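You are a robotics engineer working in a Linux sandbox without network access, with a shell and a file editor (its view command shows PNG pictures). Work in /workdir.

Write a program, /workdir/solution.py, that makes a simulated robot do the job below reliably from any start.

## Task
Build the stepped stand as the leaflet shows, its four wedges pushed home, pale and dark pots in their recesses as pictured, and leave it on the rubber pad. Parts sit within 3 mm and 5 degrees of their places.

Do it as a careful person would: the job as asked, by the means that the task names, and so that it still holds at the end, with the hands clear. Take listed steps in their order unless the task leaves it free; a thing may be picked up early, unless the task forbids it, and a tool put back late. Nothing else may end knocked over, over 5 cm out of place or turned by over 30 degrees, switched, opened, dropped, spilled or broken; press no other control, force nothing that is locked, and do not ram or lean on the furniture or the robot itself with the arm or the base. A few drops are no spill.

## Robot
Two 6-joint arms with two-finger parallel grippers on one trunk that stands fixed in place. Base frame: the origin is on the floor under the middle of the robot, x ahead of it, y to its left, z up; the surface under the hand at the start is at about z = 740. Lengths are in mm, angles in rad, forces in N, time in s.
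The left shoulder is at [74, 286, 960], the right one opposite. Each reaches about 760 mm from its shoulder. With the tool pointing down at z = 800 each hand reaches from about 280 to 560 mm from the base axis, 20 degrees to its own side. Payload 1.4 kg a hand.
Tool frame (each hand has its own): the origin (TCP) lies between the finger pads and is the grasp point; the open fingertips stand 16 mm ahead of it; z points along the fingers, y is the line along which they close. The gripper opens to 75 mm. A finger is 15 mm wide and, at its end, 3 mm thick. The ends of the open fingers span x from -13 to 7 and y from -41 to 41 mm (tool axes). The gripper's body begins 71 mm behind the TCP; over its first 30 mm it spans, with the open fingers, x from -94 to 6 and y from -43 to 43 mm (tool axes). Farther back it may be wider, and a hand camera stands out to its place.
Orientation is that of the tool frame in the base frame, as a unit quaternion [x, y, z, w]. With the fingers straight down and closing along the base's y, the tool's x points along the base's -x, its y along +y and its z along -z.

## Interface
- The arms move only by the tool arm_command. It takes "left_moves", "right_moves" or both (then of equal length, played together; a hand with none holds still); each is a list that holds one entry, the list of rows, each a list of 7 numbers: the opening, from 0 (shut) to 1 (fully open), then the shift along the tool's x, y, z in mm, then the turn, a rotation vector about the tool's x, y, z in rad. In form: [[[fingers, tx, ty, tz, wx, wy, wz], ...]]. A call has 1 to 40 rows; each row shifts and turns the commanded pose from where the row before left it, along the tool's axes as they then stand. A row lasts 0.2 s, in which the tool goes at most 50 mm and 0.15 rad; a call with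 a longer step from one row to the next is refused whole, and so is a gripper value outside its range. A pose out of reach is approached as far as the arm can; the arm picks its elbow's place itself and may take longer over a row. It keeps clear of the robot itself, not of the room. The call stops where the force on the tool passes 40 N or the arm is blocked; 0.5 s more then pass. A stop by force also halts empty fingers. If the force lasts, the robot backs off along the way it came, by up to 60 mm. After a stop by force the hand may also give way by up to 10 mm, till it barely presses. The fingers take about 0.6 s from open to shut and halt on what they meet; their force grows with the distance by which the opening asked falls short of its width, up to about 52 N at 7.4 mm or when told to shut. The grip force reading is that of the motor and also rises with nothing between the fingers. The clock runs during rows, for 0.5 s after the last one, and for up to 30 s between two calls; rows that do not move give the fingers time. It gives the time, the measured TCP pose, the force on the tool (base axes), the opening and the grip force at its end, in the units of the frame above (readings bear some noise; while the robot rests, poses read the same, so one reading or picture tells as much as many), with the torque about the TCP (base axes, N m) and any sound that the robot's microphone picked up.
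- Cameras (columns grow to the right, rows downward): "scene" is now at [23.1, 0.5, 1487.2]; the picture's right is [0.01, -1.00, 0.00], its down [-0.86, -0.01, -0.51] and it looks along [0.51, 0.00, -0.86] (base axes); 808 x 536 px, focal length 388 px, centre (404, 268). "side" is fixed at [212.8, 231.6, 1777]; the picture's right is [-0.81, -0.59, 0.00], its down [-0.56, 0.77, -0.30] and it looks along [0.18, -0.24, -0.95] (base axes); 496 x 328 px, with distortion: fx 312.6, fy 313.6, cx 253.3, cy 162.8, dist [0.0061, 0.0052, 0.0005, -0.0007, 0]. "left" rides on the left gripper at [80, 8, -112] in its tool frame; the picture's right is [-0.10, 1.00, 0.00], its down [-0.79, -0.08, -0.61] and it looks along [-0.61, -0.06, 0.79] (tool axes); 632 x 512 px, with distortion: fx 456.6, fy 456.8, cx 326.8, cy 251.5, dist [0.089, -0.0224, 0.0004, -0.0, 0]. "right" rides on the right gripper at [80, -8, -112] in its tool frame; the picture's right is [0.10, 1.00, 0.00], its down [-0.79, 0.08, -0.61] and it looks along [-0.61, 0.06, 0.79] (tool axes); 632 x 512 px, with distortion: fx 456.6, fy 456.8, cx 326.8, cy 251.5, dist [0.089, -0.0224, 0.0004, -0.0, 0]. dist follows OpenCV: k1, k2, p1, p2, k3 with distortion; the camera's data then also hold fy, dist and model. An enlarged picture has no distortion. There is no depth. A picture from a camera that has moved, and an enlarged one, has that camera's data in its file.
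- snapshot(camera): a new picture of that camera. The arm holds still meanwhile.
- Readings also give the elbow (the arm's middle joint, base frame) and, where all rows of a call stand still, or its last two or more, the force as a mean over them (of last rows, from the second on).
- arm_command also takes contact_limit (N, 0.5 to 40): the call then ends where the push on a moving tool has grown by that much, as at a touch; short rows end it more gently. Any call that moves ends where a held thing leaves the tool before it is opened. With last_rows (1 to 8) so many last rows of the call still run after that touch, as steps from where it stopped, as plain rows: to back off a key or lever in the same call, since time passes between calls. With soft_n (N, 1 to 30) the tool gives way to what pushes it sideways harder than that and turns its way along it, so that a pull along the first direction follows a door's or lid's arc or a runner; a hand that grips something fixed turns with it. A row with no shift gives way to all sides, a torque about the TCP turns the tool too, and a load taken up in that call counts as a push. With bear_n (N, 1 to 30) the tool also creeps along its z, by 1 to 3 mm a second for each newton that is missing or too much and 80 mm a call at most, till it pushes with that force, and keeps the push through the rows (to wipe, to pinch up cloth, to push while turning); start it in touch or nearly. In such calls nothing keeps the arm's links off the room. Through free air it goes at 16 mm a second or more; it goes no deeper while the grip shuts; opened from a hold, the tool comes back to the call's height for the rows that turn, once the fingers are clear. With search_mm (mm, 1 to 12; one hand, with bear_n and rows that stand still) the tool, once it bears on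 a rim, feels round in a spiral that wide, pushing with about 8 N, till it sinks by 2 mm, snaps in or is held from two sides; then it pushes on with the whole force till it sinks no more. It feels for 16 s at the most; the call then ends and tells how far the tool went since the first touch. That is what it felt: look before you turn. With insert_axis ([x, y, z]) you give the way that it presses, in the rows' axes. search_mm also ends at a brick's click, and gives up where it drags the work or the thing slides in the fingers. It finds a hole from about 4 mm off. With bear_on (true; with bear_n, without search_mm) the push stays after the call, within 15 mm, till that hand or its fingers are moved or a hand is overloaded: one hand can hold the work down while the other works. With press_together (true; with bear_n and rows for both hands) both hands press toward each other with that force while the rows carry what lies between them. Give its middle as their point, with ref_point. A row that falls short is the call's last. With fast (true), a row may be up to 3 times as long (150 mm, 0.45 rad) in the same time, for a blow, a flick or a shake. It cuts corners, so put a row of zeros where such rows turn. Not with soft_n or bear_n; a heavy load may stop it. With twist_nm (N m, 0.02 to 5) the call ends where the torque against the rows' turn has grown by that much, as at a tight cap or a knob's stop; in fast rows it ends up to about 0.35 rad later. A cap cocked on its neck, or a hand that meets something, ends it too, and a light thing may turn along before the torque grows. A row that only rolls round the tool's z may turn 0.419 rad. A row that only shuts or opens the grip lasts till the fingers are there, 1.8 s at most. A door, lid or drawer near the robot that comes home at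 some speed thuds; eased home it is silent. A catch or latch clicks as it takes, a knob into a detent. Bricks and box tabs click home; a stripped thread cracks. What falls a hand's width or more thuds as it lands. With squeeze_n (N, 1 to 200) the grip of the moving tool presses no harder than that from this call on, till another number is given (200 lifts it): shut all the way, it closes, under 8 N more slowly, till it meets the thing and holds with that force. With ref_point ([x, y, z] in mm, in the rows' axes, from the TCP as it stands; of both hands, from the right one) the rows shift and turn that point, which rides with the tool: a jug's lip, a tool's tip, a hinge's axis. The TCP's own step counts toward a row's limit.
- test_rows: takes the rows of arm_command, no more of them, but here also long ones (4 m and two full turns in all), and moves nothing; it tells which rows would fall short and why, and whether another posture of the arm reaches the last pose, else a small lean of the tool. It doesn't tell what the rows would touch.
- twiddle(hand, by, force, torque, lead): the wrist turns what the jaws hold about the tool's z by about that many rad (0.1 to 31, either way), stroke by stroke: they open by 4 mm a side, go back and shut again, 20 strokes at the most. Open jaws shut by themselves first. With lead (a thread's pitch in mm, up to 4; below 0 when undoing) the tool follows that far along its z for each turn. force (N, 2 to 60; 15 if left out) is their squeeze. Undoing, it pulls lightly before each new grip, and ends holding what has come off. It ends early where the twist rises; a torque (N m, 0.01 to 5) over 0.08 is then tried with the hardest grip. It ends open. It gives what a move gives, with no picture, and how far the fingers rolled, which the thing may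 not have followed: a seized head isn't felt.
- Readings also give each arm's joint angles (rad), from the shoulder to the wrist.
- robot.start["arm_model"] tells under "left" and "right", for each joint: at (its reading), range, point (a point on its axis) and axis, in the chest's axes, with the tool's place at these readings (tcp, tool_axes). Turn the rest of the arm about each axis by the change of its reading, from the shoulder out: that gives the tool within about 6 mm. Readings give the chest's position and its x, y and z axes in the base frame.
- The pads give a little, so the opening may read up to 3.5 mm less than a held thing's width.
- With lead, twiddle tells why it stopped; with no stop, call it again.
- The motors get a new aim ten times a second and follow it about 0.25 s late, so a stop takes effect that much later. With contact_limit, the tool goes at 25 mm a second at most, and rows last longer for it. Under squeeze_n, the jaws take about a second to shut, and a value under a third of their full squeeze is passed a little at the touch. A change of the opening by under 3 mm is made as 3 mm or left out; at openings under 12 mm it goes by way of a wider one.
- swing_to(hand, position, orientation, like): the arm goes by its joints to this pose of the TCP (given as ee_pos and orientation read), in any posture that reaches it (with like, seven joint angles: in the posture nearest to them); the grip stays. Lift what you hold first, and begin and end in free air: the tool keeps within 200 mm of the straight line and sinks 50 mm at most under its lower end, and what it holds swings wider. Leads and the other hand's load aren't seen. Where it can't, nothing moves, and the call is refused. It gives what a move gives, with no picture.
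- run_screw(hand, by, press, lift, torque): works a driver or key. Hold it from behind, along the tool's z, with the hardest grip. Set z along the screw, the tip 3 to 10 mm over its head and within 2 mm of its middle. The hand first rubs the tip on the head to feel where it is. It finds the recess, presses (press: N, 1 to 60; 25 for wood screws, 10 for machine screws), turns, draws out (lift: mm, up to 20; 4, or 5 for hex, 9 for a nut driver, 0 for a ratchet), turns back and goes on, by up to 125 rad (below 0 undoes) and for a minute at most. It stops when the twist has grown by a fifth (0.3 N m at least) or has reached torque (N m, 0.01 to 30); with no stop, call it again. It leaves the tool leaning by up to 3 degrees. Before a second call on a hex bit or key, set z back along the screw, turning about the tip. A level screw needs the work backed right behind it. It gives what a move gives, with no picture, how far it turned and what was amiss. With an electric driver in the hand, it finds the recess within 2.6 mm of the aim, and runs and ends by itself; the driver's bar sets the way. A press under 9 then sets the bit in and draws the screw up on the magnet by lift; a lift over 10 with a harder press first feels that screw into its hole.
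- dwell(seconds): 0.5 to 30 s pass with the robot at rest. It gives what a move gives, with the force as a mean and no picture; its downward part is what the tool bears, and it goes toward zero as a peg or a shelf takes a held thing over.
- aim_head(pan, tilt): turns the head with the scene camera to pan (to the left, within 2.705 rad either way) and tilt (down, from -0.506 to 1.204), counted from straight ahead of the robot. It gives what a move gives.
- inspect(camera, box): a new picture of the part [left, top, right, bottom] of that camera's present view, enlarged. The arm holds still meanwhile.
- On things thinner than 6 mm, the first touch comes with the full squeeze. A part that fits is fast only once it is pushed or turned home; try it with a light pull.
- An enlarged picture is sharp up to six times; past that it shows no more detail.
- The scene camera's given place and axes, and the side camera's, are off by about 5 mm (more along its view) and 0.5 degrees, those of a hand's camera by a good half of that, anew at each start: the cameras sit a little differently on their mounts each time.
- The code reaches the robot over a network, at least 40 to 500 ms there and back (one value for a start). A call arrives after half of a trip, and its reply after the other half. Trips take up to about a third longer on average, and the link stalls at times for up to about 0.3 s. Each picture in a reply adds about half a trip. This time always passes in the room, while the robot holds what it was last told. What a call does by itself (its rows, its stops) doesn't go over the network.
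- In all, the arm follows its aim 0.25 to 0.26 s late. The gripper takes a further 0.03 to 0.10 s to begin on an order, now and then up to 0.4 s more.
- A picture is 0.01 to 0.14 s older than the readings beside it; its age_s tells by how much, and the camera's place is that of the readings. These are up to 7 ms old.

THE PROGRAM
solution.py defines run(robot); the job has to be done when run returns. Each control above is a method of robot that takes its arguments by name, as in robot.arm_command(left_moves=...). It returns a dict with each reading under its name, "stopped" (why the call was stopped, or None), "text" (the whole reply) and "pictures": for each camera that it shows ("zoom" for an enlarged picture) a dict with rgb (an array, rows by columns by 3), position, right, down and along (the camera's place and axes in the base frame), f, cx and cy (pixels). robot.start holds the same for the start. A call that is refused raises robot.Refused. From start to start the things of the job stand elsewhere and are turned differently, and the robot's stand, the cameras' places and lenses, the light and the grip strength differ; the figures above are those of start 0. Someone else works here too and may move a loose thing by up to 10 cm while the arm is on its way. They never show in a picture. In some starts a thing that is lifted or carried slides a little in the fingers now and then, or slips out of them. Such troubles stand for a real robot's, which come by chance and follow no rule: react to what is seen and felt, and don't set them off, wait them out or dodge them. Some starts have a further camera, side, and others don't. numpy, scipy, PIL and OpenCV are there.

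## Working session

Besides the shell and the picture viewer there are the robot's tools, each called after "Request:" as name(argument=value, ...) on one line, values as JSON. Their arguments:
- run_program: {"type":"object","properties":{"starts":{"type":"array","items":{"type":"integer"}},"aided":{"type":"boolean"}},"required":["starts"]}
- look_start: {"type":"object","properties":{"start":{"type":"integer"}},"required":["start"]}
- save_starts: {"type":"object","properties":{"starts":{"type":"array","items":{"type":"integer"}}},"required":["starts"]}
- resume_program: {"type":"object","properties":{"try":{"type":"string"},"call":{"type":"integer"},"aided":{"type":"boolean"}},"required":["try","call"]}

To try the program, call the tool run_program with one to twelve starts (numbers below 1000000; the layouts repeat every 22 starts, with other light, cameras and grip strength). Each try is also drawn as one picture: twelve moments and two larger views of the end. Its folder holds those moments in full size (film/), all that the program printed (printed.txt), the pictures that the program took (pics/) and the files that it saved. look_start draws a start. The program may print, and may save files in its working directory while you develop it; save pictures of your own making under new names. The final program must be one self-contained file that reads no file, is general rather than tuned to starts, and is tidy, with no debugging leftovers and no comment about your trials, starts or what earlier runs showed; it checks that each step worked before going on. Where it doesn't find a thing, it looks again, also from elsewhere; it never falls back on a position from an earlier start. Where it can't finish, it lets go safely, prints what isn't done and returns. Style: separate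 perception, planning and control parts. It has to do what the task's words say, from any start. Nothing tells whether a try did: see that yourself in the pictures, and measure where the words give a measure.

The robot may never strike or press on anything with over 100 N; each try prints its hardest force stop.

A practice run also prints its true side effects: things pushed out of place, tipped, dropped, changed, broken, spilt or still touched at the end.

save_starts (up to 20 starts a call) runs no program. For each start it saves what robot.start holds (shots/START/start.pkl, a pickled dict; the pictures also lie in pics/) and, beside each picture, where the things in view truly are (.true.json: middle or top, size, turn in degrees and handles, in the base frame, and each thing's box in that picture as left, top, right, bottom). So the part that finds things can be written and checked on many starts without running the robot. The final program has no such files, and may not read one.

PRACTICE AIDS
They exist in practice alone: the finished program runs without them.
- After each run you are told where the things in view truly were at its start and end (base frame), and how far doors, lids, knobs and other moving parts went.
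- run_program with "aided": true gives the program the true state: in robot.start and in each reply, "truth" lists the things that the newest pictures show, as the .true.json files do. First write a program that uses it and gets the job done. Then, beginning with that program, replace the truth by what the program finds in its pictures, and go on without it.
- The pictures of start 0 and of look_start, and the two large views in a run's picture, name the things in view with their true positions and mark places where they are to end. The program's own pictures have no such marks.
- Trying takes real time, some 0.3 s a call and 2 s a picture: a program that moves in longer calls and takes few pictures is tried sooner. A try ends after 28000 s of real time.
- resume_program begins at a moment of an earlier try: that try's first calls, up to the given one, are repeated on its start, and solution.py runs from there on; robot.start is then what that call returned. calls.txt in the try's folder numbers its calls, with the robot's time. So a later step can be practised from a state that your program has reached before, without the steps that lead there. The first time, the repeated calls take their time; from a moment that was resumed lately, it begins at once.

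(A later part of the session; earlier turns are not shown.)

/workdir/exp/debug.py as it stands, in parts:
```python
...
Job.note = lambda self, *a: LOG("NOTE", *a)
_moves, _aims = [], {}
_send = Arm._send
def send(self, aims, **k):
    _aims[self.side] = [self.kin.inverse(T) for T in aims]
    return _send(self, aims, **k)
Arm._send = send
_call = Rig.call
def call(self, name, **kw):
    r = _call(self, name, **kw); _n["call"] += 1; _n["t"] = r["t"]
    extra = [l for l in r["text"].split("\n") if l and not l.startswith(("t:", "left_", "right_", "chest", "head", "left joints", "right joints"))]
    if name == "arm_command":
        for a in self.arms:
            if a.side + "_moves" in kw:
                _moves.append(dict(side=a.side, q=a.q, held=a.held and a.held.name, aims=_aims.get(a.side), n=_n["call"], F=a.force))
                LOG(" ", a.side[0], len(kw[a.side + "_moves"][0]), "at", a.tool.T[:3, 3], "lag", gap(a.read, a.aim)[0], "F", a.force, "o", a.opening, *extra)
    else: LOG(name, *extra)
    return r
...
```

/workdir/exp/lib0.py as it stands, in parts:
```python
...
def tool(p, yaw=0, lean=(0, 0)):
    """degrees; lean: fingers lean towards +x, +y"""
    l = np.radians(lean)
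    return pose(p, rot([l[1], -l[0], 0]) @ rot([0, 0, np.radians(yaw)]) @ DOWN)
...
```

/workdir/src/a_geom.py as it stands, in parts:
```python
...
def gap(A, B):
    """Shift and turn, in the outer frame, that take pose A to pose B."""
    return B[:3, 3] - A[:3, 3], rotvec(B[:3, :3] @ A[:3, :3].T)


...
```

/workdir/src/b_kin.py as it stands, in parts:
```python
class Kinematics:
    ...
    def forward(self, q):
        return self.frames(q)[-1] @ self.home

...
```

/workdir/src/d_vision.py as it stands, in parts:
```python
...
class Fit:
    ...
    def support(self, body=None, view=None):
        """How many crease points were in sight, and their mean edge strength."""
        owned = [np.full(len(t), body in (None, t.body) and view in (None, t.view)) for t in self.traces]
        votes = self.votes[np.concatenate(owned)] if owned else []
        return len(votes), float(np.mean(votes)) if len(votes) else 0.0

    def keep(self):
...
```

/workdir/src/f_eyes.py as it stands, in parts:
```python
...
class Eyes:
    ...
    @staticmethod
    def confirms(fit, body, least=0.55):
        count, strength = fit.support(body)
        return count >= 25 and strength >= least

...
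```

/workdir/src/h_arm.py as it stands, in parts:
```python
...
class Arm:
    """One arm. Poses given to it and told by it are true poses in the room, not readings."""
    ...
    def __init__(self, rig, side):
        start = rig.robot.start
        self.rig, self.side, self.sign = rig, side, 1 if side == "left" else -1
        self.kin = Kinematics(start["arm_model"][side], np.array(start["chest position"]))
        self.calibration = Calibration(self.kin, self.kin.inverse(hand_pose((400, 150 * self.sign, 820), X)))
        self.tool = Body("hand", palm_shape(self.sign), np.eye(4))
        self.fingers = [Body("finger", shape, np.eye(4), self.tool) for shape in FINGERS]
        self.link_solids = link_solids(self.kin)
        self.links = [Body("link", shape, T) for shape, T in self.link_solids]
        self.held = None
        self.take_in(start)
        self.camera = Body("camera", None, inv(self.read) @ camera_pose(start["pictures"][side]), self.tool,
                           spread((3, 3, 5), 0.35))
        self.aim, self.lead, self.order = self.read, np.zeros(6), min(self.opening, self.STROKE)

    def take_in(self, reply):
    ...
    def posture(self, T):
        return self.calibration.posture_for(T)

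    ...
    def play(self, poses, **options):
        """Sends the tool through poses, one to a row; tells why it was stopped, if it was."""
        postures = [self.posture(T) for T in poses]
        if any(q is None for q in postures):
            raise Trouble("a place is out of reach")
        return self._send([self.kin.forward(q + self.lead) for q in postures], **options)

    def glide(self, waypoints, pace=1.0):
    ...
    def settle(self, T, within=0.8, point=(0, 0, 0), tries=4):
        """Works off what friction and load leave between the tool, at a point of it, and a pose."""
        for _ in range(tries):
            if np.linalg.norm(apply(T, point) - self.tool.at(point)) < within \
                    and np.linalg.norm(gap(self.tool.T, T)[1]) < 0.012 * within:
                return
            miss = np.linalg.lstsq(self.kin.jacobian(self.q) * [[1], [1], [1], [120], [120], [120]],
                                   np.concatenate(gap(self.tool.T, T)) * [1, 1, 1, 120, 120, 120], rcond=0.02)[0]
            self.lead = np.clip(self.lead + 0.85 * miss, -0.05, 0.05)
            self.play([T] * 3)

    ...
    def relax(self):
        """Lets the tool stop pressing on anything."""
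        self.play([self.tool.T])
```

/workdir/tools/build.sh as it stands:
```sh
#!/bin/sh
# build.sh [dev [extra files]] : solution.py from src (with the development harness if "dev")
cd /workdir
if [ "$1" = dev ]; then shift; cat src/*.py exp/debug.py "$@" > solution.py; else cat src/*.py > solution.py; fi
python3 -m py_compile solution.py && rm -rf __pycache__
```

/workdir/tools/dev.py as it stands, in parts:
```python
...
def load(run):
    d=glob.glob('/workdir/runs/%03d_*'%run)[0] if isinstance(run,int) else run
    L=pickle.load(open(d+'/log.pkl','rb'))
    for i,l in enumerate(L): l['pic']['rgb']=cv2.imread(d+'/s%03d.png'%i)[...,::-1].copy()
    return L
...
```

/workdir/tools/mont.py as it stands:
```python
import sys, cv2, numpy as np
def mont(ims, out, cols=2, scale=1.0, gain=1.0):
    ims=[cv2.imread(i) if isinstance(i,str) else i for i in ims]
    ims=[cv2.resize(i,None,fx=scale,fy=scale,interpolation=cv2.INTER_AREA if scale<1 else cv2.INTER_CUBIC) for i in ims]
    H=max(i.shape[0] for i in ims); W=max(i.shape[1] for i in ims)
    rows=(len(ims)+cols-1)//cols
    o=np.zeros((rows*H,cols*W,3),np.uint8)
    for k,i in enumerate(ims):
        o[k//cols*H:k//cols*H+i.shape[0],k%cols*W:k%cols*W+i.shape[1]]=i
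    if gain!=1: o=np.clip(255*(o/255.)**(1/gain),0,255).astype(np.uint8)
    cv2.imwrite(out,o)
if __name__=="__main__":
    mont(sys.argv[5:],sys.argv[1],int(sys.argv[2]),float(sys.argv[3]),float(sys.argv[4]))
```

Request:
run_program(starts=[6])

```text
start 6: the program ran to its end; ended at 262 s after 169 calls; force stops 0; side effects: none; picture: runs/016_start6/film.png
truly, at the start (base frame, mm): rubber pad top [365.0, 0.0, 744.0], turned -90.0 degrees; stepped side board middle [349.0, -179.0, 847.0], turned 0.0 degrees; stepped side board middle [349.0, -231.0, 847.0], turned 0.0 degrees; tenoned stretcher middle [522.0, 248.0, 746.0], turned -87.0 degrees; tenoned stretcher middle [577.0, 299.0, 746.0], turned -91.0 degrees; wedge middle [520.0, -259.0, 765.0], turned 0.0 degrees; wedge middle [520.0, -293.0, 765.0], turned 0.0 degrees; wedge middle [520.0, -327.0, 765.0], turned 0.0 degrees; wedge middle [520.0, -361.0, 765.0], turned 0.0 degrees; step shelf middle [246.0, 261.0, 745.0], turned -91.0 degrees; pale little pot middle [549.0, -188.0, 768.0], turned -72.0 degrees; dark little pot middle [262.0, -300.0, 768.0], turned 67.0 degrees; step shelf middle [353.0, 260.0, 745.0], turned -91.0 degrees; dark little pot middle [613.0, -289.0, 768.0], turned 17.0 degrees; pale little pot middle [358.0, -325.0, 768.0], turned -67.0 degrees; step shelf middle [442.0, 291.0, 745.0], turned -96.0 degrees
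truly, at the end (base frame, mm): rubber pad top [365.0, 0.0, 744.0], turned -90.0 degrees; stepped side board middle [356.0, -102.0, 847.0], turned 0.0 degrees; stepped side board middle [356.0, 124.0, 846.0], turned 1.0 degrees; tenoned stretcher middle [416.0, -17.0, 763.0], turned -90.0 degrees; tenoned stretcher middle [291.0, -17.0, 763.0], turned -90.0 degrees; wedge middle [520.0, -259.0, 765.0], turned 0.0 degrees; wedge middle [520.0, -293.0, 765.0], turned 0.0 degrees; wedge middle [520.0, -327.0, 765.0], turned 0.0 degrees; wedge middle [520.0, -361.0, 765.0], turned 0.0 degrees; step shelf middle [246.0, 261.0, 745.0], turned -91.0 degrees; pale little pot middle [549.0, -188.0, 768.0], turned -72.0 degrees; dark little pot middle [262.0, -300.0, 768.0], turned 67.0 degrees; step shelf middle [353.0, 260.0, 745.0], turned -91.0 degrees; dark little pot middle [613.0, -289.0, 768.0], turned 17.0 degrees; pale little pot middle [358.0, -325.0, 768.0], turned -67.0 degrees; step shelf middle [442.0, 291.0, 745.0], turned -96.0 degrees
<run_path>.Missing: the board is not where it was
```

```bash
cd /workdir && sed -n '/> second_board/,$p' runs/016_start6/log.txt | cut -c1-180 | grep -v END | tail -42; cat > tools/u7.py <<'EOF'
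from dev import *
for d in sys.argv[1:]:
  M=pickle.load(open(d+'/moves.pkl','rb'))
  for side in ('left','right'):
    m=[x for x in M if x['side']==side]; print(side)
    rows=[]
    for a,b in zip(m,m[1:]):
        A=np.array(b['aims']); 
        if len(A)<4 or b['held']: continue
        last=A[-1]-A[max(0,len(A)-6)] if len(A)>6 else A[-1]-np.array(a['aims'][-1])
        rows.append((last,A[-1]-b['q']))
    D=np.array([r[0] for r in rows]); L=np.array([r[1] for r in rows])*1e3
    for j in range(6):
        p=D[:,j]>0.015; n=D[:,j]<-0.015
        print('  j%d  + %5.1f %4.1f (%d)   - %5.1f %4.1f (%d)'%(j+1,L[p,j].mean(),L[p,j].std(),p.sum(),L[n,j].mean(),L[n,j].std(),n.sum()))
EOF
cd tools; python3 u7.py ../runs/016_start6
```

```text
[152 231s]   fit 50 0.3s 788/0.75 | hand 0/0.00 d[ 0.3 -0.2  0.2] [-0.1  0.2  0. ]; board 92/0.68 d[-1.3 -0.4  0.2] [-0.1  0.3 -0.2]
[152 231s] > route 
[152 231s] > route  
[152 231s]   route [[362.0, -181.0, 976.0], [338.0, -62.0, 1002.0], [377.0, 129.0, 886.0], [377.0, 129.0, 861.0]] 0.8s
[152 231s]   route [[362.0, -181.0, 976.0], [338.0, -62.0, 1002.0], [377.0, 129.0, 886.0], [377.0, 129.0, 861.0]] 3.0s
[153 241s]   r 30 at [374.4 128.3 858. ] lag [2.4 1.6 3.1] F [ 0.8 -1.4 -1.8] o 11.50
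[155 241s]   fit 51 0.4s 621/0.64 848/0.70 | hand 0/0.00 d[ 0.7 -1.3  3.3] [ 0.4  0.2 -0.3]; board 240/0.74 d[-0.2 -0.3  0.1] [-0.2  0.   0.1]
[156 243s]   r 4 at [375.5 126.4 848.9] lag [1.4 3.3 1.1] F [1.6 4.3 0.1] o 11.50
[157 244s]   r 3 at [376.2 128.6 848.4] lag [2.2 3.5 3. ] F [-0.4 -1.2 -0.5] o 11.50
[158 246s]   r 3 at [376.1 128.5 848.7] lag [3.1 4.1 4.5] F [ 0.6  1.2 -1. ] o 11.50
[159 247s]   r 3 at [376.6 129.  849.3] lag [3.5 4.1 5.3] F [-0.5 -0.1 -1.2] o 11.50
[160 248s]   r 3 at [377.3 130.6 850. ] lag [3.3 2.7 5.6] F [ 0.9  0.2 -0.1] o 11.50
[161 250s]   r 7 at [378.1 131.5 848.3] lag [ 2.4  1.9 -2.6] F [1.5 1.1 2.2] o 11.50
[161 250s] > let_go right
[162 251s]   r 1 at [378.  131.8 848.5] lag [3.5 3.9 5.1] F [-0.4 -1.8 -1.6] o 11.50
[163 252s]   r 1 at [378.7 132.8 848.9] lag [2.8 2.9 4.8] F [ 0.   0.6 -0.8] o 29.60
[164 254s]   r 7 at [381.6 136.9 894.2] lag [ 0.4 -0.1  5.2] F [-0.2 -0.2 -0.4] o 29.60
[164 254s] > choose right board 
[164 254s]   chose (array([28.,  0., 88.]), 'lean 35', 'merit -0.8') 0.0s
[164 254s] > take right board  
[164 254s] > route 
[164 254s] > route  
[164 254s]   route [[379.0, -95.0, 895.0]] 0.0s
[164 254s]   route [[379.0, -95.0, 895.0]] 0.4s
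[165 258s]   r 12 at [380.8 -92.5 896.9] lag [-0.8 -0.1  0.5] F [1.2 0.  0.4] o 29.60
[166 258s]   fit 52 0.2s 694/0.77 | hand 0/0.00 d[-1.7  0.3 -0.9] [0.1 0.4 0. ]; board 109/0.65 d[ 0.1  0.5 -0. ] [-0.3  0.  -0.3]
[167 260s]   r 6 at [382.2 -93.4 869.5] lag [-1.  -0.4 -1.6] F [-0.2 -0.2  1. ] o 29.60
[168 261s]   r 3 at [379.6 -94.9 866. ] lag [-1.1  0.9 -0.7] F [-1.1 -1.1  0.1] o 29.60
[169 261s]   fit 53 0.2s 828/0.67 | hand 0/0.00 d[-0.1  0.5 -0.3] [0.  0.1 0. ]; board 140/0.51 d[ 0.2  0.1 -0.2] [-0.1  0.1  0. ]
[169 261s] Traceback (most recent call last):
  File "solution.py", line 1531, in run
    try: _run(robot)
  File "solution.py", line 1461, in run
    Job(robot).run()
  File "solution.py", line 1457, in run
    self.second_board()
  File "solution.py", line 1398, in second_board
    hands.take(right, first, hands.choose(right, first, board_grasps()), upright)
  File "solution.py", line 1220, in take
    raise Missing(part)
<run_path>.Missing: the board is not where it was
[169 261s] cpu 31
left
  j1  +   2.9  0.6 (2)   -  -2.9  2.9 (4)
  j2  +   4.6  5.6 (10)   -  -5.5  0.7 (3)
  j3  +  -0.3  3.1 (3)   -  -3.0  7.0 (8)
  j4  +   2.0  4.5 (8)   -  -4.6  6.1 (6)
  j5  +   2.0  1.1 (5)   -  -1.9  0.5 (2)
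  j6  +   3.0  1.2 (3)   -  -7.4  2.2 (4)
right
  j1  +   3.2  5.1 (3)   -  -2.7  2.0 (4)
  j2  +   2.8  4.1 (8)   -  -3.6  2.3 (5)
  j3  +   4.1  3.3 (10)   -  -0.3  5.9 (4)
  j4  +   0.5  5.3 (4)   -  -5.0  3.5 (10)
  j5  +   5.3  5.3 (3)   -  -4.9  2.5 (3)
  j6  +   2.4  3.6 (2)   -  -4.8  0.6 (4)
```

```bash
cd /workdir && python3 - <<'EOF'
p='/workdir/src/d_vision.py'; s=open(p).read()
s=s.replace('''        """How many crease points were in sight, and their mean edge strength."""
        owned = [np.full(len(t), body in (None, t.body) and view in (None, t.view)) for t in self.traces]
        votes = self.votes[np.concatenate(owned)] if owned else []
        return len(votes), float(np.mean(votes)) if len(votes) else 0.0
''','''        """How many crease points were in sight, and their mean edge strength; those between like colours count less."""
        weights = [(body in (None, t.body) and view in (None, t.view)) * np.where(t.warmer == 0, 0.3, 1.0)
                   for t in self.traces]
        weights = np.concatenate(weights + [[]])
        count = np.count_nonzero(weights)
        return count, float(self.votes @ weights / weights.sum()) if count else 0.0
''')
open(p,'w').write(s)
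p='/workdir/src/f_eyes.py'; s=open(p).read()
s=s.replace("least=0.55","least=0.5")
open(p,'w').write(s)
p='/workdir/src/h_arm.py'; s=open(p).read()
s=s.replace('''        return self._send([self.kin.forward(q + self.lead) for q in postures], **options)
''','''        aims = []
        for before, q in zip([self.q] + postures, postures):
            self.sense = np.clip(self.sense + (q - before) / 0.003, -1, 1)
            aims.append(self.kin.forward(q + self.lead + self.friction * self.sense))
        return self._send(aims, **options)
''')
s=s.replace('''        self.aim, self.lead, self.order = self.read, np.zeros(6), min(self.opening, self.STROKE)
''','''        self.aim, self.order = self.read, min(self.opening, self.STROKE)
        self.lead, self.sense, self.friction = np.zeros(6), np.zeros(6), np.array([2.5, 3.5, 2, 2.5, 3, 3.5]) / 1000
''')
s=s.replace("self.lead + 0.85 * miss","self.lead + 0.7 * miss")
s=s.replace('''        self.play([self.tool.T])''','''        self.sense = np.zeros(6)
        self.play([self.tool.T] * 2)''')
open(p,'w').write(s)
p='/workdir/exp/debug.py'; s=open(p).read()
s=s.replace('''"lag", gap(a.read, a.aim)[0]''','''"miss", (gap(a.tool.T, _goal[a.side])[0] if a.side in _goal else "")''')
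s=s.replace("_send = Arm._send\n","""_goal = {}
_play = Arm.play
def play(self, poses, **k):
    _goal[self.side] = poses[-1]
    return _play(self, poses, **k)
Arm.play = play
_send = Arm._send
""").replace("n=_n[\"call\"], F=a.force)","n=_n[\"call\"], F=a.force, goal=a.side in _goal and a.posture(_goal[a.side]), lead=a.lead, sense=a.sense, miss=a.side in _goal and gap(a.tool.T, _goal[a.side])[0])")
open(p,'w').write(s)
EOF
tools/build.sh dev
```

```text
(no output)
```

Request:
run_program(starts=[6])

```text
start 6: the program ran to its end; ended at 324 s after 212 calls; force stops 0; side effects: none; picture: runs/017_start6/film.png
truly, at the start (base frame, mm): rubber pad top [365.0, 0.0, 744.0], turned -90.0 degrees; stepped side board middle [349.0, -179.0, 847.0], turned 0.0 degrees; stepped side board middle [349.0, -231.0, 847.0], turned 0.0 degrees; tenoned stretcher middle [522.0, 248.0, 746.0], turned -87.0 degrees; tenoned stretcher middle [577.0, 299.0, 746.0], turned -91.0 degrees; wedge middle [520.0, -259.0, 765.0], turned 0.0 degrees; wedge middle [520.0, -293.0, 765.0], turned 0.0 degrees; wedge middle [520.0, -327.0, 765.0], turned 0.0 degrees; wedge middle [520.0, -361.0, 765.0], turned 0.0 degrees; step shelf middle [246.0, 261.0, 745.0], turned -91.0 degrees; pale little pot middle [549.0, -188.0, 768.0], turned -72.0 degrees; dark little pot middle [262.0, -300.0, 768.0], turned 67.0 degrees; step shelf middle [353.0, 260.0, 745.0], turned -91.0 degrees; dark little pot middle [613.0, -289.0, 768.0], turned 17.0 degrees; pale little pot middle [358.0, -325.0, 768.0], turned -67.0 degrees; step shelf middle [442.0, 291.0, 745.0], turned -96.0 degrees
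truly, at the end (base frame, mm): rubber pad top [365.0, 0.0, 744.0], turned -90.0 degrees; stepped side board middle [354.0, -107.0, 846.0], turned 0.0 degrees; stepped side board middle [351.0, 66.0, 846.0], turned 0.0 degrees; tenoned stretcher middle [412.0, -20.0, 772.0], turned -89.0 degrees; tenoned stretcher middle [288.0, -21.0, 772.0], turned -89.0 degrees; wedge middle [520.0, -259.0, 765.0], turned 0.0 degrees; wedge middle [520.0, -293.0, 765.0], turned 0.0 degrees; wedge middle [520.0, -327.0, 765.0], turned 0.0 degrees; wedge middle [520.0, -361.0, 765.0], turned 0.0 degrees; step shelf middle [246.0, 261.0, 745.0], turned -91.0 degrees; pale little pot middle [549.0, -188.0, 768.0], turned -72.0 degrees; dark little pot middle [262.0, -300.0, 768.0], turned 67.0 degrees; step shelf middle [353.0, 260.0, 745.0], turned -91.0 degrees; dark little pot middle [613.0, -289.0, 768.0], turned 17.0 degrees; pale little pot middle [358.0, -325.0, 768.0], turned -67.0 degrees; step shelf middle [442.0, 291.0, 745.0], turned -96.0 degrees
```

```bash
cd /workdir && R=runs/017_start6; sed -n '/> second_board/,$p' $R/log.txt | cut -c1-230 | grep -v END | tail -56 | grep -v route; python3 - <<'EOF'
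import pickle,numpy as np
np.set_printoptions(precision=1,suppress=True,linewidth=200)
M=pickle.load(open('/workdir/runs/017_start6/moves.pkl','rb'))
for side in ('left','right'):
    m=[x for x in M if x['side']==side and x['miss'] is not False and not x['held']]
    g=np.array([x['miss'] for x in m if len(x['aims'])>3]); s=np.array([x['miss'] for x in m if len(x['aims'])==3])
    print(side,'glide',len(g),np.sqrt((g**2).mean(0)),'settle',len(s),np.sqrt((s**2).mean(0)))
EOF
```

```text
[168 265s]   l 16 at [375.3 132.3 895.3] miss [ 0.4  0.4 -0.6] F [ 0.7 -0.1 -0.7] o 30.00
[169 265s]   fit 54 0.1s 439/0.69 | hand 0/0.00 d[-2.5  0.2 -0.3] [-0.1  0.1  0.3]; board 199/0.62 d[1.1 0.7 0.1] [-0.6  0.  -0.5]
[170 267s]   l 6 at [375.7 131.8 866.1] miss [ 1.2  2.5 -0.2] F [ 1.6  0.2 -0.1] o 30.00
[171 269s]   l 3 at [377.3 135.5 865.4] miss [-0.4 -1.2  0.5] F [-0.5 -0.5 -0.9] o 30.00
[172 269s]   fit 55 0.1s 448/0.67 | hand 0/0.00 d[-1.   1.1  0.4] [0.1 0.6 0.1]; board 127/0.57 d[-0.   0.   0.1] [-0.4 -0.  -0. ]
[173 270s]   l 4 at [377.3 137.6 851.5] miss [-0.5 -2.6  1. ] F [-1.   0.6  0.3] o 30.00
[174 272s]   l 3 at [376.4 133.6 852.7] miss [ 0.4  1.4 -0.3] F [-0.1  0.5  0.3] o 30.00
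[175 273s]   l 3 at [376.1 134.2 851.7] miss [0.7 0.8 0.7] F [-0.6  0.   0.1] o 30.00
[176 274s]   l 3 at [377.3 135.6 850. ] miss [-0.5 -0.6 -0. ] F [ 0.1  0.4 -0.3] o 30.00
[177 275s]   l 1 at [377.1 135.5 849.9] miss [-0.3 -0.4  0.1] F [ 0.3 -1.7  0.2] o 11.50
[178 275s]   fit 56 0.1s 453/0.95 | stretcher 250/0.95 d[-0.5 -0.8 -1.3] [-1.  -0.8  0.2]; stretcher 203/0.94 d[-0.2 -0.1 -1.1] [-0.9 -0.8  0.2]
[179 278s]   r 9 at [ 373.6 -102.1  847.4] miss [ 0.6 -1.6 -3.6] F [0.9 0.5 2.6] o 11.50
[181 278s]   fit 57 0.3s 725/0.81 643/0.88 | hand 0/0.00 d[ 0.3 -0.3 -0.3] [-0.  -0.1  0. ]; board 247/0.75 d[ 1.1 -0.7 -0.6] [-0.4 -0.1 -0.1]; stretcher 252/0.94 d[ 0.4 -1.5  3.2] [ 3.3 -0.4  0.1]; stretcher 369/0.89 d[-0.1 -1.1 
[181 278s] NOTE tilt [ 2.5 -0.3  1. ] [356.1 -98.2 744.7] [288.7 110.2 759.8] [410.6 112.3 762.4] [-5.8 -0.9 -0.2] [-5.3 -0.4  0.5]
[182 281s]   r 8 at [ 373.8 -108.7  847.5] miss [-0.3 -0.4 -3.2] F [-2.2 -1.7  1.4] o 11.50
[184 281s]   fit 58 0.3s 702/0.79 687/0.88 | hand 0/0.00 d[ 0.6  0.1 -0.1] [ 0.1 -0.1 -0. ]; board 256/0.79 d[-0.2  0.1 -0.4] [ 0.1  0.3 -0.1]; stretcher 275/0.95 d[ 0.3 -2.1  4.5] [ 3.4 -0.  -0. ]; stretcher 355/0.89 d[ 0.2 -2.1 
[184 281s] NOTE tilt [ 5.7 -0.   0.9] [355.8 -98.6 744.6] [288.8 108.6 771.8] [410.9 110.6 774. ] [-5.6 -1.3 -0.1] [-5.4 -0.9  0.5]
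[185 284s]   r 8 at [ 373.2 -114.6  847.1] miss [-0.1  0.  -2.7] F [0.  0.8 2.9] o 11.50
[187 284s]   fit 59 0.3s 703/0.82 708/0.88 | hand 0/0.00 d[ 0.2 -0.1  0.1] [ 0.1 -0.  -0. ]; board 255/0.79 d[ 0.  0. -0.] [0. 0. 0.]; stretcher 276/0.95 d[-0.3 -2.2  5.5] [ 3.   0.  -0.1]; stretcher 385/0.90 d[-0.1 -2.3  4.7] [ 3
[187 284s] NOTE tilt [8.8 0.  0.9] [355.6 -99.2 744.9] [288.4 106.1 783.7] [410.8 108.1 785.2] [-5.7 -1.3 -0.1] [-5.4 -0.9  0.5]
[189 284s]   fit 60 0.3s 408/0.71 687/0.91 | hand 0/0.00 d[ 1.3 -0.6 -1.6] [-0.1 -0.3  0.1]; board 108/0.75 d[ 1.4 -0.4 -1. ] [-0.2 -0.   0.6]; stretcher 274/0.96 d[-0.1 -0.1  0.3] [0.3 0.  0.1]; stretcher 372/0.85 d[-0.4  0.   0.
[190 288s]   l 5 at [363.7 123.1 857.8] miss [ 4.8 -4.9  6.5] F [ 0.2 -0.5 -2.8] o 11.50
[191 289s]   l 3 at [365.8 119.9 861.4] miss [ 2.7 -1.6  2.8] F [-0.2 -0.2 -1.7] o 11.50
[192 290s]   l 3 at [369.3 117.3 865.8] miss [-0.8  0.9 -1.5] F [-0.3  0.  -2.2] o 11.50
[193 291s]   l 3 at [367.8 118.  863.7] miss [0.7 0.2 0.5] F [ 0.4 -0.7 -1. ] o 11.50
[194 292s]   l 3 at [367.5 119.  863.5] miss [ 1.1 -0.7  0.7] F [-0.4 -0.6 -1.9] o 11.50
[196 292s]   fit 61 0.2s 414/0.73 681/0.89 | hand 0/0.00 d[ 1.1  0.  -0.9] [-0.  -0.1  0.2]; board 160/0.73 d[-1.6  0.   0.1] [-0.   0.3 -0. ]; stretcher 275/0.95 d[ 0.  -0.1 -0. ] [ 0.1 -0.   0. ]; stretcher 314/0.84 d[-0.  -0.  
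[197 294s]   l 3 at [369.5 117.8 864.2] miss [-0.1 -1.7  0.1] F [-0.2  1.2 -2. ] o 11.50
[198 296s]   l 3 at [370.1 116.6 864.4] miss [-0.7 -0.5 -0.1] F [ 0.6  0.3 -2. ] o 11.50
[198 296s] NOTE aligned [-64.2  -9.1  25.4] [57.8 -9.6 25.5]
[199 300s]   l 16 at [368.8  97.  861.2] miss [1.  1.1 0.6] F [-0.2 -0.7 -1.7] o 11.50
[199 300s] NOTE entered [-62.4   9.8  28.5] [59.5 10.4 28.6]
[200 302s]   l 6 at [369.1  86.8 861.2] miss [0.9 0.3 0.6] F [ 0.3  1.6 -1.1] o 11.50
[201 305s]   r 16 at [373.5 -96.7 847.1] miss [-0.7  0.3 -2.4] F [-0.8 -1.4  2.9] o 11.50
[202 308s]   l 9 at [372.7  72.  850.5] miss [-0.3 -3.8 -3.3] F [-1.7  2.2  1.1] o 11.50
[202 308s] NOTE home [ -0.4 171.6   5.9]
[202 308s] > let_go left
[203 309s]   l 2 at [372.6  72.4 851. ] miss [ 0.1 -0.4 -0.4] F [-1.6  0.7 -1.9] o 11.50
[204 310s]   l 1 at [374.1  70.8 852.2] miss [-1.4  1.2 -1.7] F [-0.4 -0.4  0. ] o 29.60
[205 312s]   l 7 at [377.9  67.2 902. ] miss [-3.9  3.6 -4.8] F [-0.4  0.  -0.3] o 29.60
[205 312s] > let_go right
[206 313s]   r 2 at [373.1 -96.7 847.1] miss [ 0.3 -0.5 -0. ] F [ 0.4 -0.5  0.4] o 11.50
[207 314s]   r 1 at [373.1 -96.6 847.1] miss [ 0.3 -0.6 -0.1] F [ 0.1 -0.8  0.8] o 29.60
[208 316s]   r 7 at [372.1 -96.5 891.1] miss [ 0.9 -0.1  1.1] F [-1.3  0.3 -0.3] o 29.60
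[209 316s]   fit 62 0.2s 730/0.86 | hand 0/0.00 d[-0.5 -0.  -0.3] [-0.1  0.1 -0. ]; board 62/0.66 d[ 0.6 -1.4  0.5] [ 0.6  0.1 -0.3]; board 9/0.96 d[-0.3  0.7 -0. ] [-0.1 -0.1  0.3]; stretcher 0/0.00 d[0. 0. 0.] [0. 0. 0.]
[210 321s]   l 17 at [ 300.7  400.  1003. ] miss [-0.7  0.  -3. ] F [-0.8 -0.8 -0.7] o 29.60
[211 324s]   r 14 at [ 289.8 -340.4 1013.8] miss [ 0.2 -1.5  1.2] F [-0.4  0.3 -1.2] o 29.60
[212 324s]   fit 63 0.2s 1184/0.91 | board 362/0.84 d[-0.5  0.1  0.3] [ 1.  -0.  -0.2]; board 347/0.89 d[-1.5  0.8 -0.7] [-0.6 -0.5 -0.5]; stretcher 248/0.95 d[-0.2  0.3  0.5] [ 0.1 -0.5 -0.4]; stretcher 227/0.97 d[-0.3  0.   0.5]
[212 324s] NOTE board [ -1.7 172.6   2.5] [-0.1 -0.4 -0.1]
[212 324s] NOTE stretcher [-65.1  86.8  27.9] [-0.7 -0.3 -0.2]
[212 324s] NOTE stretcher [58.8 86.9 27.4] [-0.7 -1.1 -0.1]
[212 324s] cpu 35
left glide 20 [1.1 1.6 1.5] settle 12 [0.7 0.8 0.9]
right glide 18 [2.  2.1 1.5] settle 13 [0.9 0.8 0.6]
```

```bash
cd /workdir && ls -la . src tools exp && wc -l src/*.py
```

```text
.:
total 112
drwxr-xr-x  9 agent agent  4096 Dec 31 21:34 .
drwxr-xr-x 22 root  root   4096 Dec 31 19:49 ..
drwxr-xr-x  2 agent agent  4096 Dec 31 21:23 exp
drwxr-xr-x  2 agent agent  4096 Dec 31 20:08 pics
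drwxr-xr-x 36 agent agent  4096 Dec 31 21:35 runs
drwxr-xr-x 22 agent agent  4096 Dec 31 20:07 shots
-rw-r--r--  1 agent agent 72282 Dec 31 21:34 solution.py
drwxr-xr-x  2 agent agent  4096 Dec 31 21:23 src
drwxr-xr-x  3 agent agent  4096 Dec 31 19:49 start0
drwxr-xr-x  2 agent agent  4096 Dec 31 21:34 tools

exp:
total 52
drwxr-xr-x 2 agent agent 4096 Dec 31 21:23 .
drwxr-xr-x 9 agent agent 4096 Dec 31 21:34 ..
-rw-r--r-- 1 agent agent 4240 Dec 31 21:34 debug.py
-rw-r--r-- 1 agent agent 1250 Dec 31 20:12 e1.py
-rw-r--r-- 1 agent agent 1376 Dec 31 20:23 e2.py
-rw-r--r-- 1 agent agent 2183 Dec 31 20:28 e3.py
-rw-r--r-- 1 agent agent 1221 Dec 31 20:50 e4.py
-rw-r--r-- 1 agent agent 1229 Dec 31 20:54 e5.py
-rw-r--r-- 1 agent agent  516 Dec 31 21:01 e6.py
-rw-r--r-- 1 agent agent 1136 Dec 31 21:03 e7.py
-rw-r--r-- 1 agent agent 1494 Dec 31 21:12 e8.py
-rw-r--r-- 1 agent agent 2689 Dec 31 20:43 lib0.py

src:
total 96
drwxr-xr-x 2 agent agent  4096 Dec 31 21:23 .
drwxr-xr-x 9 agent agent  4096 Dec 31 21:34 ..
-rw-r--r-- 1 agent agent  1512 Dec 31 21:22 a_geom.py
-rw-r--r-- 1 agent agent  6462 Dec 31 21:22 b_kin.py
-rw-r--r-- 1 agent agent  9347 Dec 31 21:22 c_shapes.py
-rw-r--r-- 1 agent agent 13261 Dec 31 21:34 d_vision.py
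-rw-r--r-- 1 agent agent  3457 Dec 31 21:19 e_find.py
-rw-r--r-- 1 agent agent  6753 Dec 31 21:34 f_eyes.py
-rw-r--r-- 1 agent agent  5702 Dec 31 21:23 g_plan.py
-rw-r--r-- 1 agent agent  6525 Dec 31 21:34 h_arm.py
-rw-r--r-- 1 agent agent  5441 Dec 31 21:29 i_hands.py
-rw-r--r-- 1 agent agent  9582 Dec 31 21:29 j_job.py

tools:
total 488
drwxr-xr-x 2 agent agent   4096 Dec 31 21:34 .
drwxr-xr-x 9 agent agent   4096 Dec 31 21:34 ..
-rw-r--r-- 1 agent agent    256 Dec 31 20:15 T4.npy
-rw-r--r-- 1 agent agent   1405 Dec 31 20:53 b1.py
-rw-r--r-- 1 agent agent   1678 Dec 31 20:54 b2.py
-rw-r--r-- 1 agent agent   1689 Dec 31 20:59 b3.py
-rw-r--r-- 1 agent agent   2561 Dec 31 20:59 b4.py
-rw-r--r-- 1 agent agent   1504 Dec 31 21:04 b5.py
-rwxr-xr-x 1 agent agent    285 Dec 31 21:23 build.sh
-rw-r--r-- 1 agent agent   3400 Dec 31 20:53 bundle.py
-rw-r--r-- 1 agent agent    278 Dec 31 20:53 cam7.pkl
-rw-r--r-- 1 agent agent   1245 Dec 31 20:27 dev.py
-rw-r--r-- 1 agent agent    692 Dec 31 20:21 k1.py
-rw-r--r-- 1 agent agent    658 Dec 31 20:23 k2.py
-rw-r--r-- 1 agent agent  42437 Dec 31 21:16 layouts.pkl
-rw-r--r-- 1 agent agent    760 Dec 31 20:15 m1.py
-rw-r--r-- 1 agent agent   1053 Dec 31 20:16 m2.py
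-rw-r--r-- 1 agent agent    649 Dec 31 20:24 m3.py
-rw-r--r-- 1 agent agent    722 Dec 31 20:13 mont.py
-rw-r--r-- 1 agent agent   1785 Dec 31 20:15 rect.py
-rw-r--r-- 1 agent agent   1255 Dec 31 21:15 scene.py
-rw-r--r-- 1 agent agent   1381 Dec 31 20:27 scene7.py
-rw-r--r-- 1 agent agent   1332 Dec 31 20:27 t1.py
-rw-r--r-- 1 agent agent    532 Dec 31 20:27 t2.py
-rw-r--r-- 1 agent agent   1294 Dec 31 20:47 t3.py
-rw-r--r-- 1 agent agent   2770 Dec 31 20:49 t4.py
-rw-r--r-- 1 agent agent    844 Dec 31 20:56 t5.py
-rw-r--r-- 1 agent agent   2924 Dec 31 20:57 t6.py
-rw-r--r-- 1 agent agent   1203 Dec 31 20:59 t7.py
-rw-r--r-- 1 agent agent 310800 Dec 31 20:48 tour.pkl
-rw-r--r-- 1 agent agent    776 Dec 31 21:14 u1.py
-rw-r--r-- 1 agent agent   1532 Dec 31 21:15 u2.py
-rw-r--r-- 1 agent agent   1643 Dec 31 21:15 u3.py
-rw-r--r-- 1 agent agent   1535 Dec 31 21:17 u4.py
-rw-r--r-- 1 agent agent   1333 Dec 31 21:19 u5.py
-rw-r--r-- 1 agent agent    527 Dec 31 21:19 u6.py
-rw-r--r-- 1 agent agent    689 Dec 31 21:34 u7.py
   71 src/a_geom.py
  145 src/b_kin.py
  203 src/c_shapes.py
  260 src/d_vision.py
   61 src/e_find.py
  151 src/f_eyes.py
  123 src/g_plan.py
  143 src/h_arm.py
  123 src/i_hands.py
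  189 src/j_job.py
 1469 total
```

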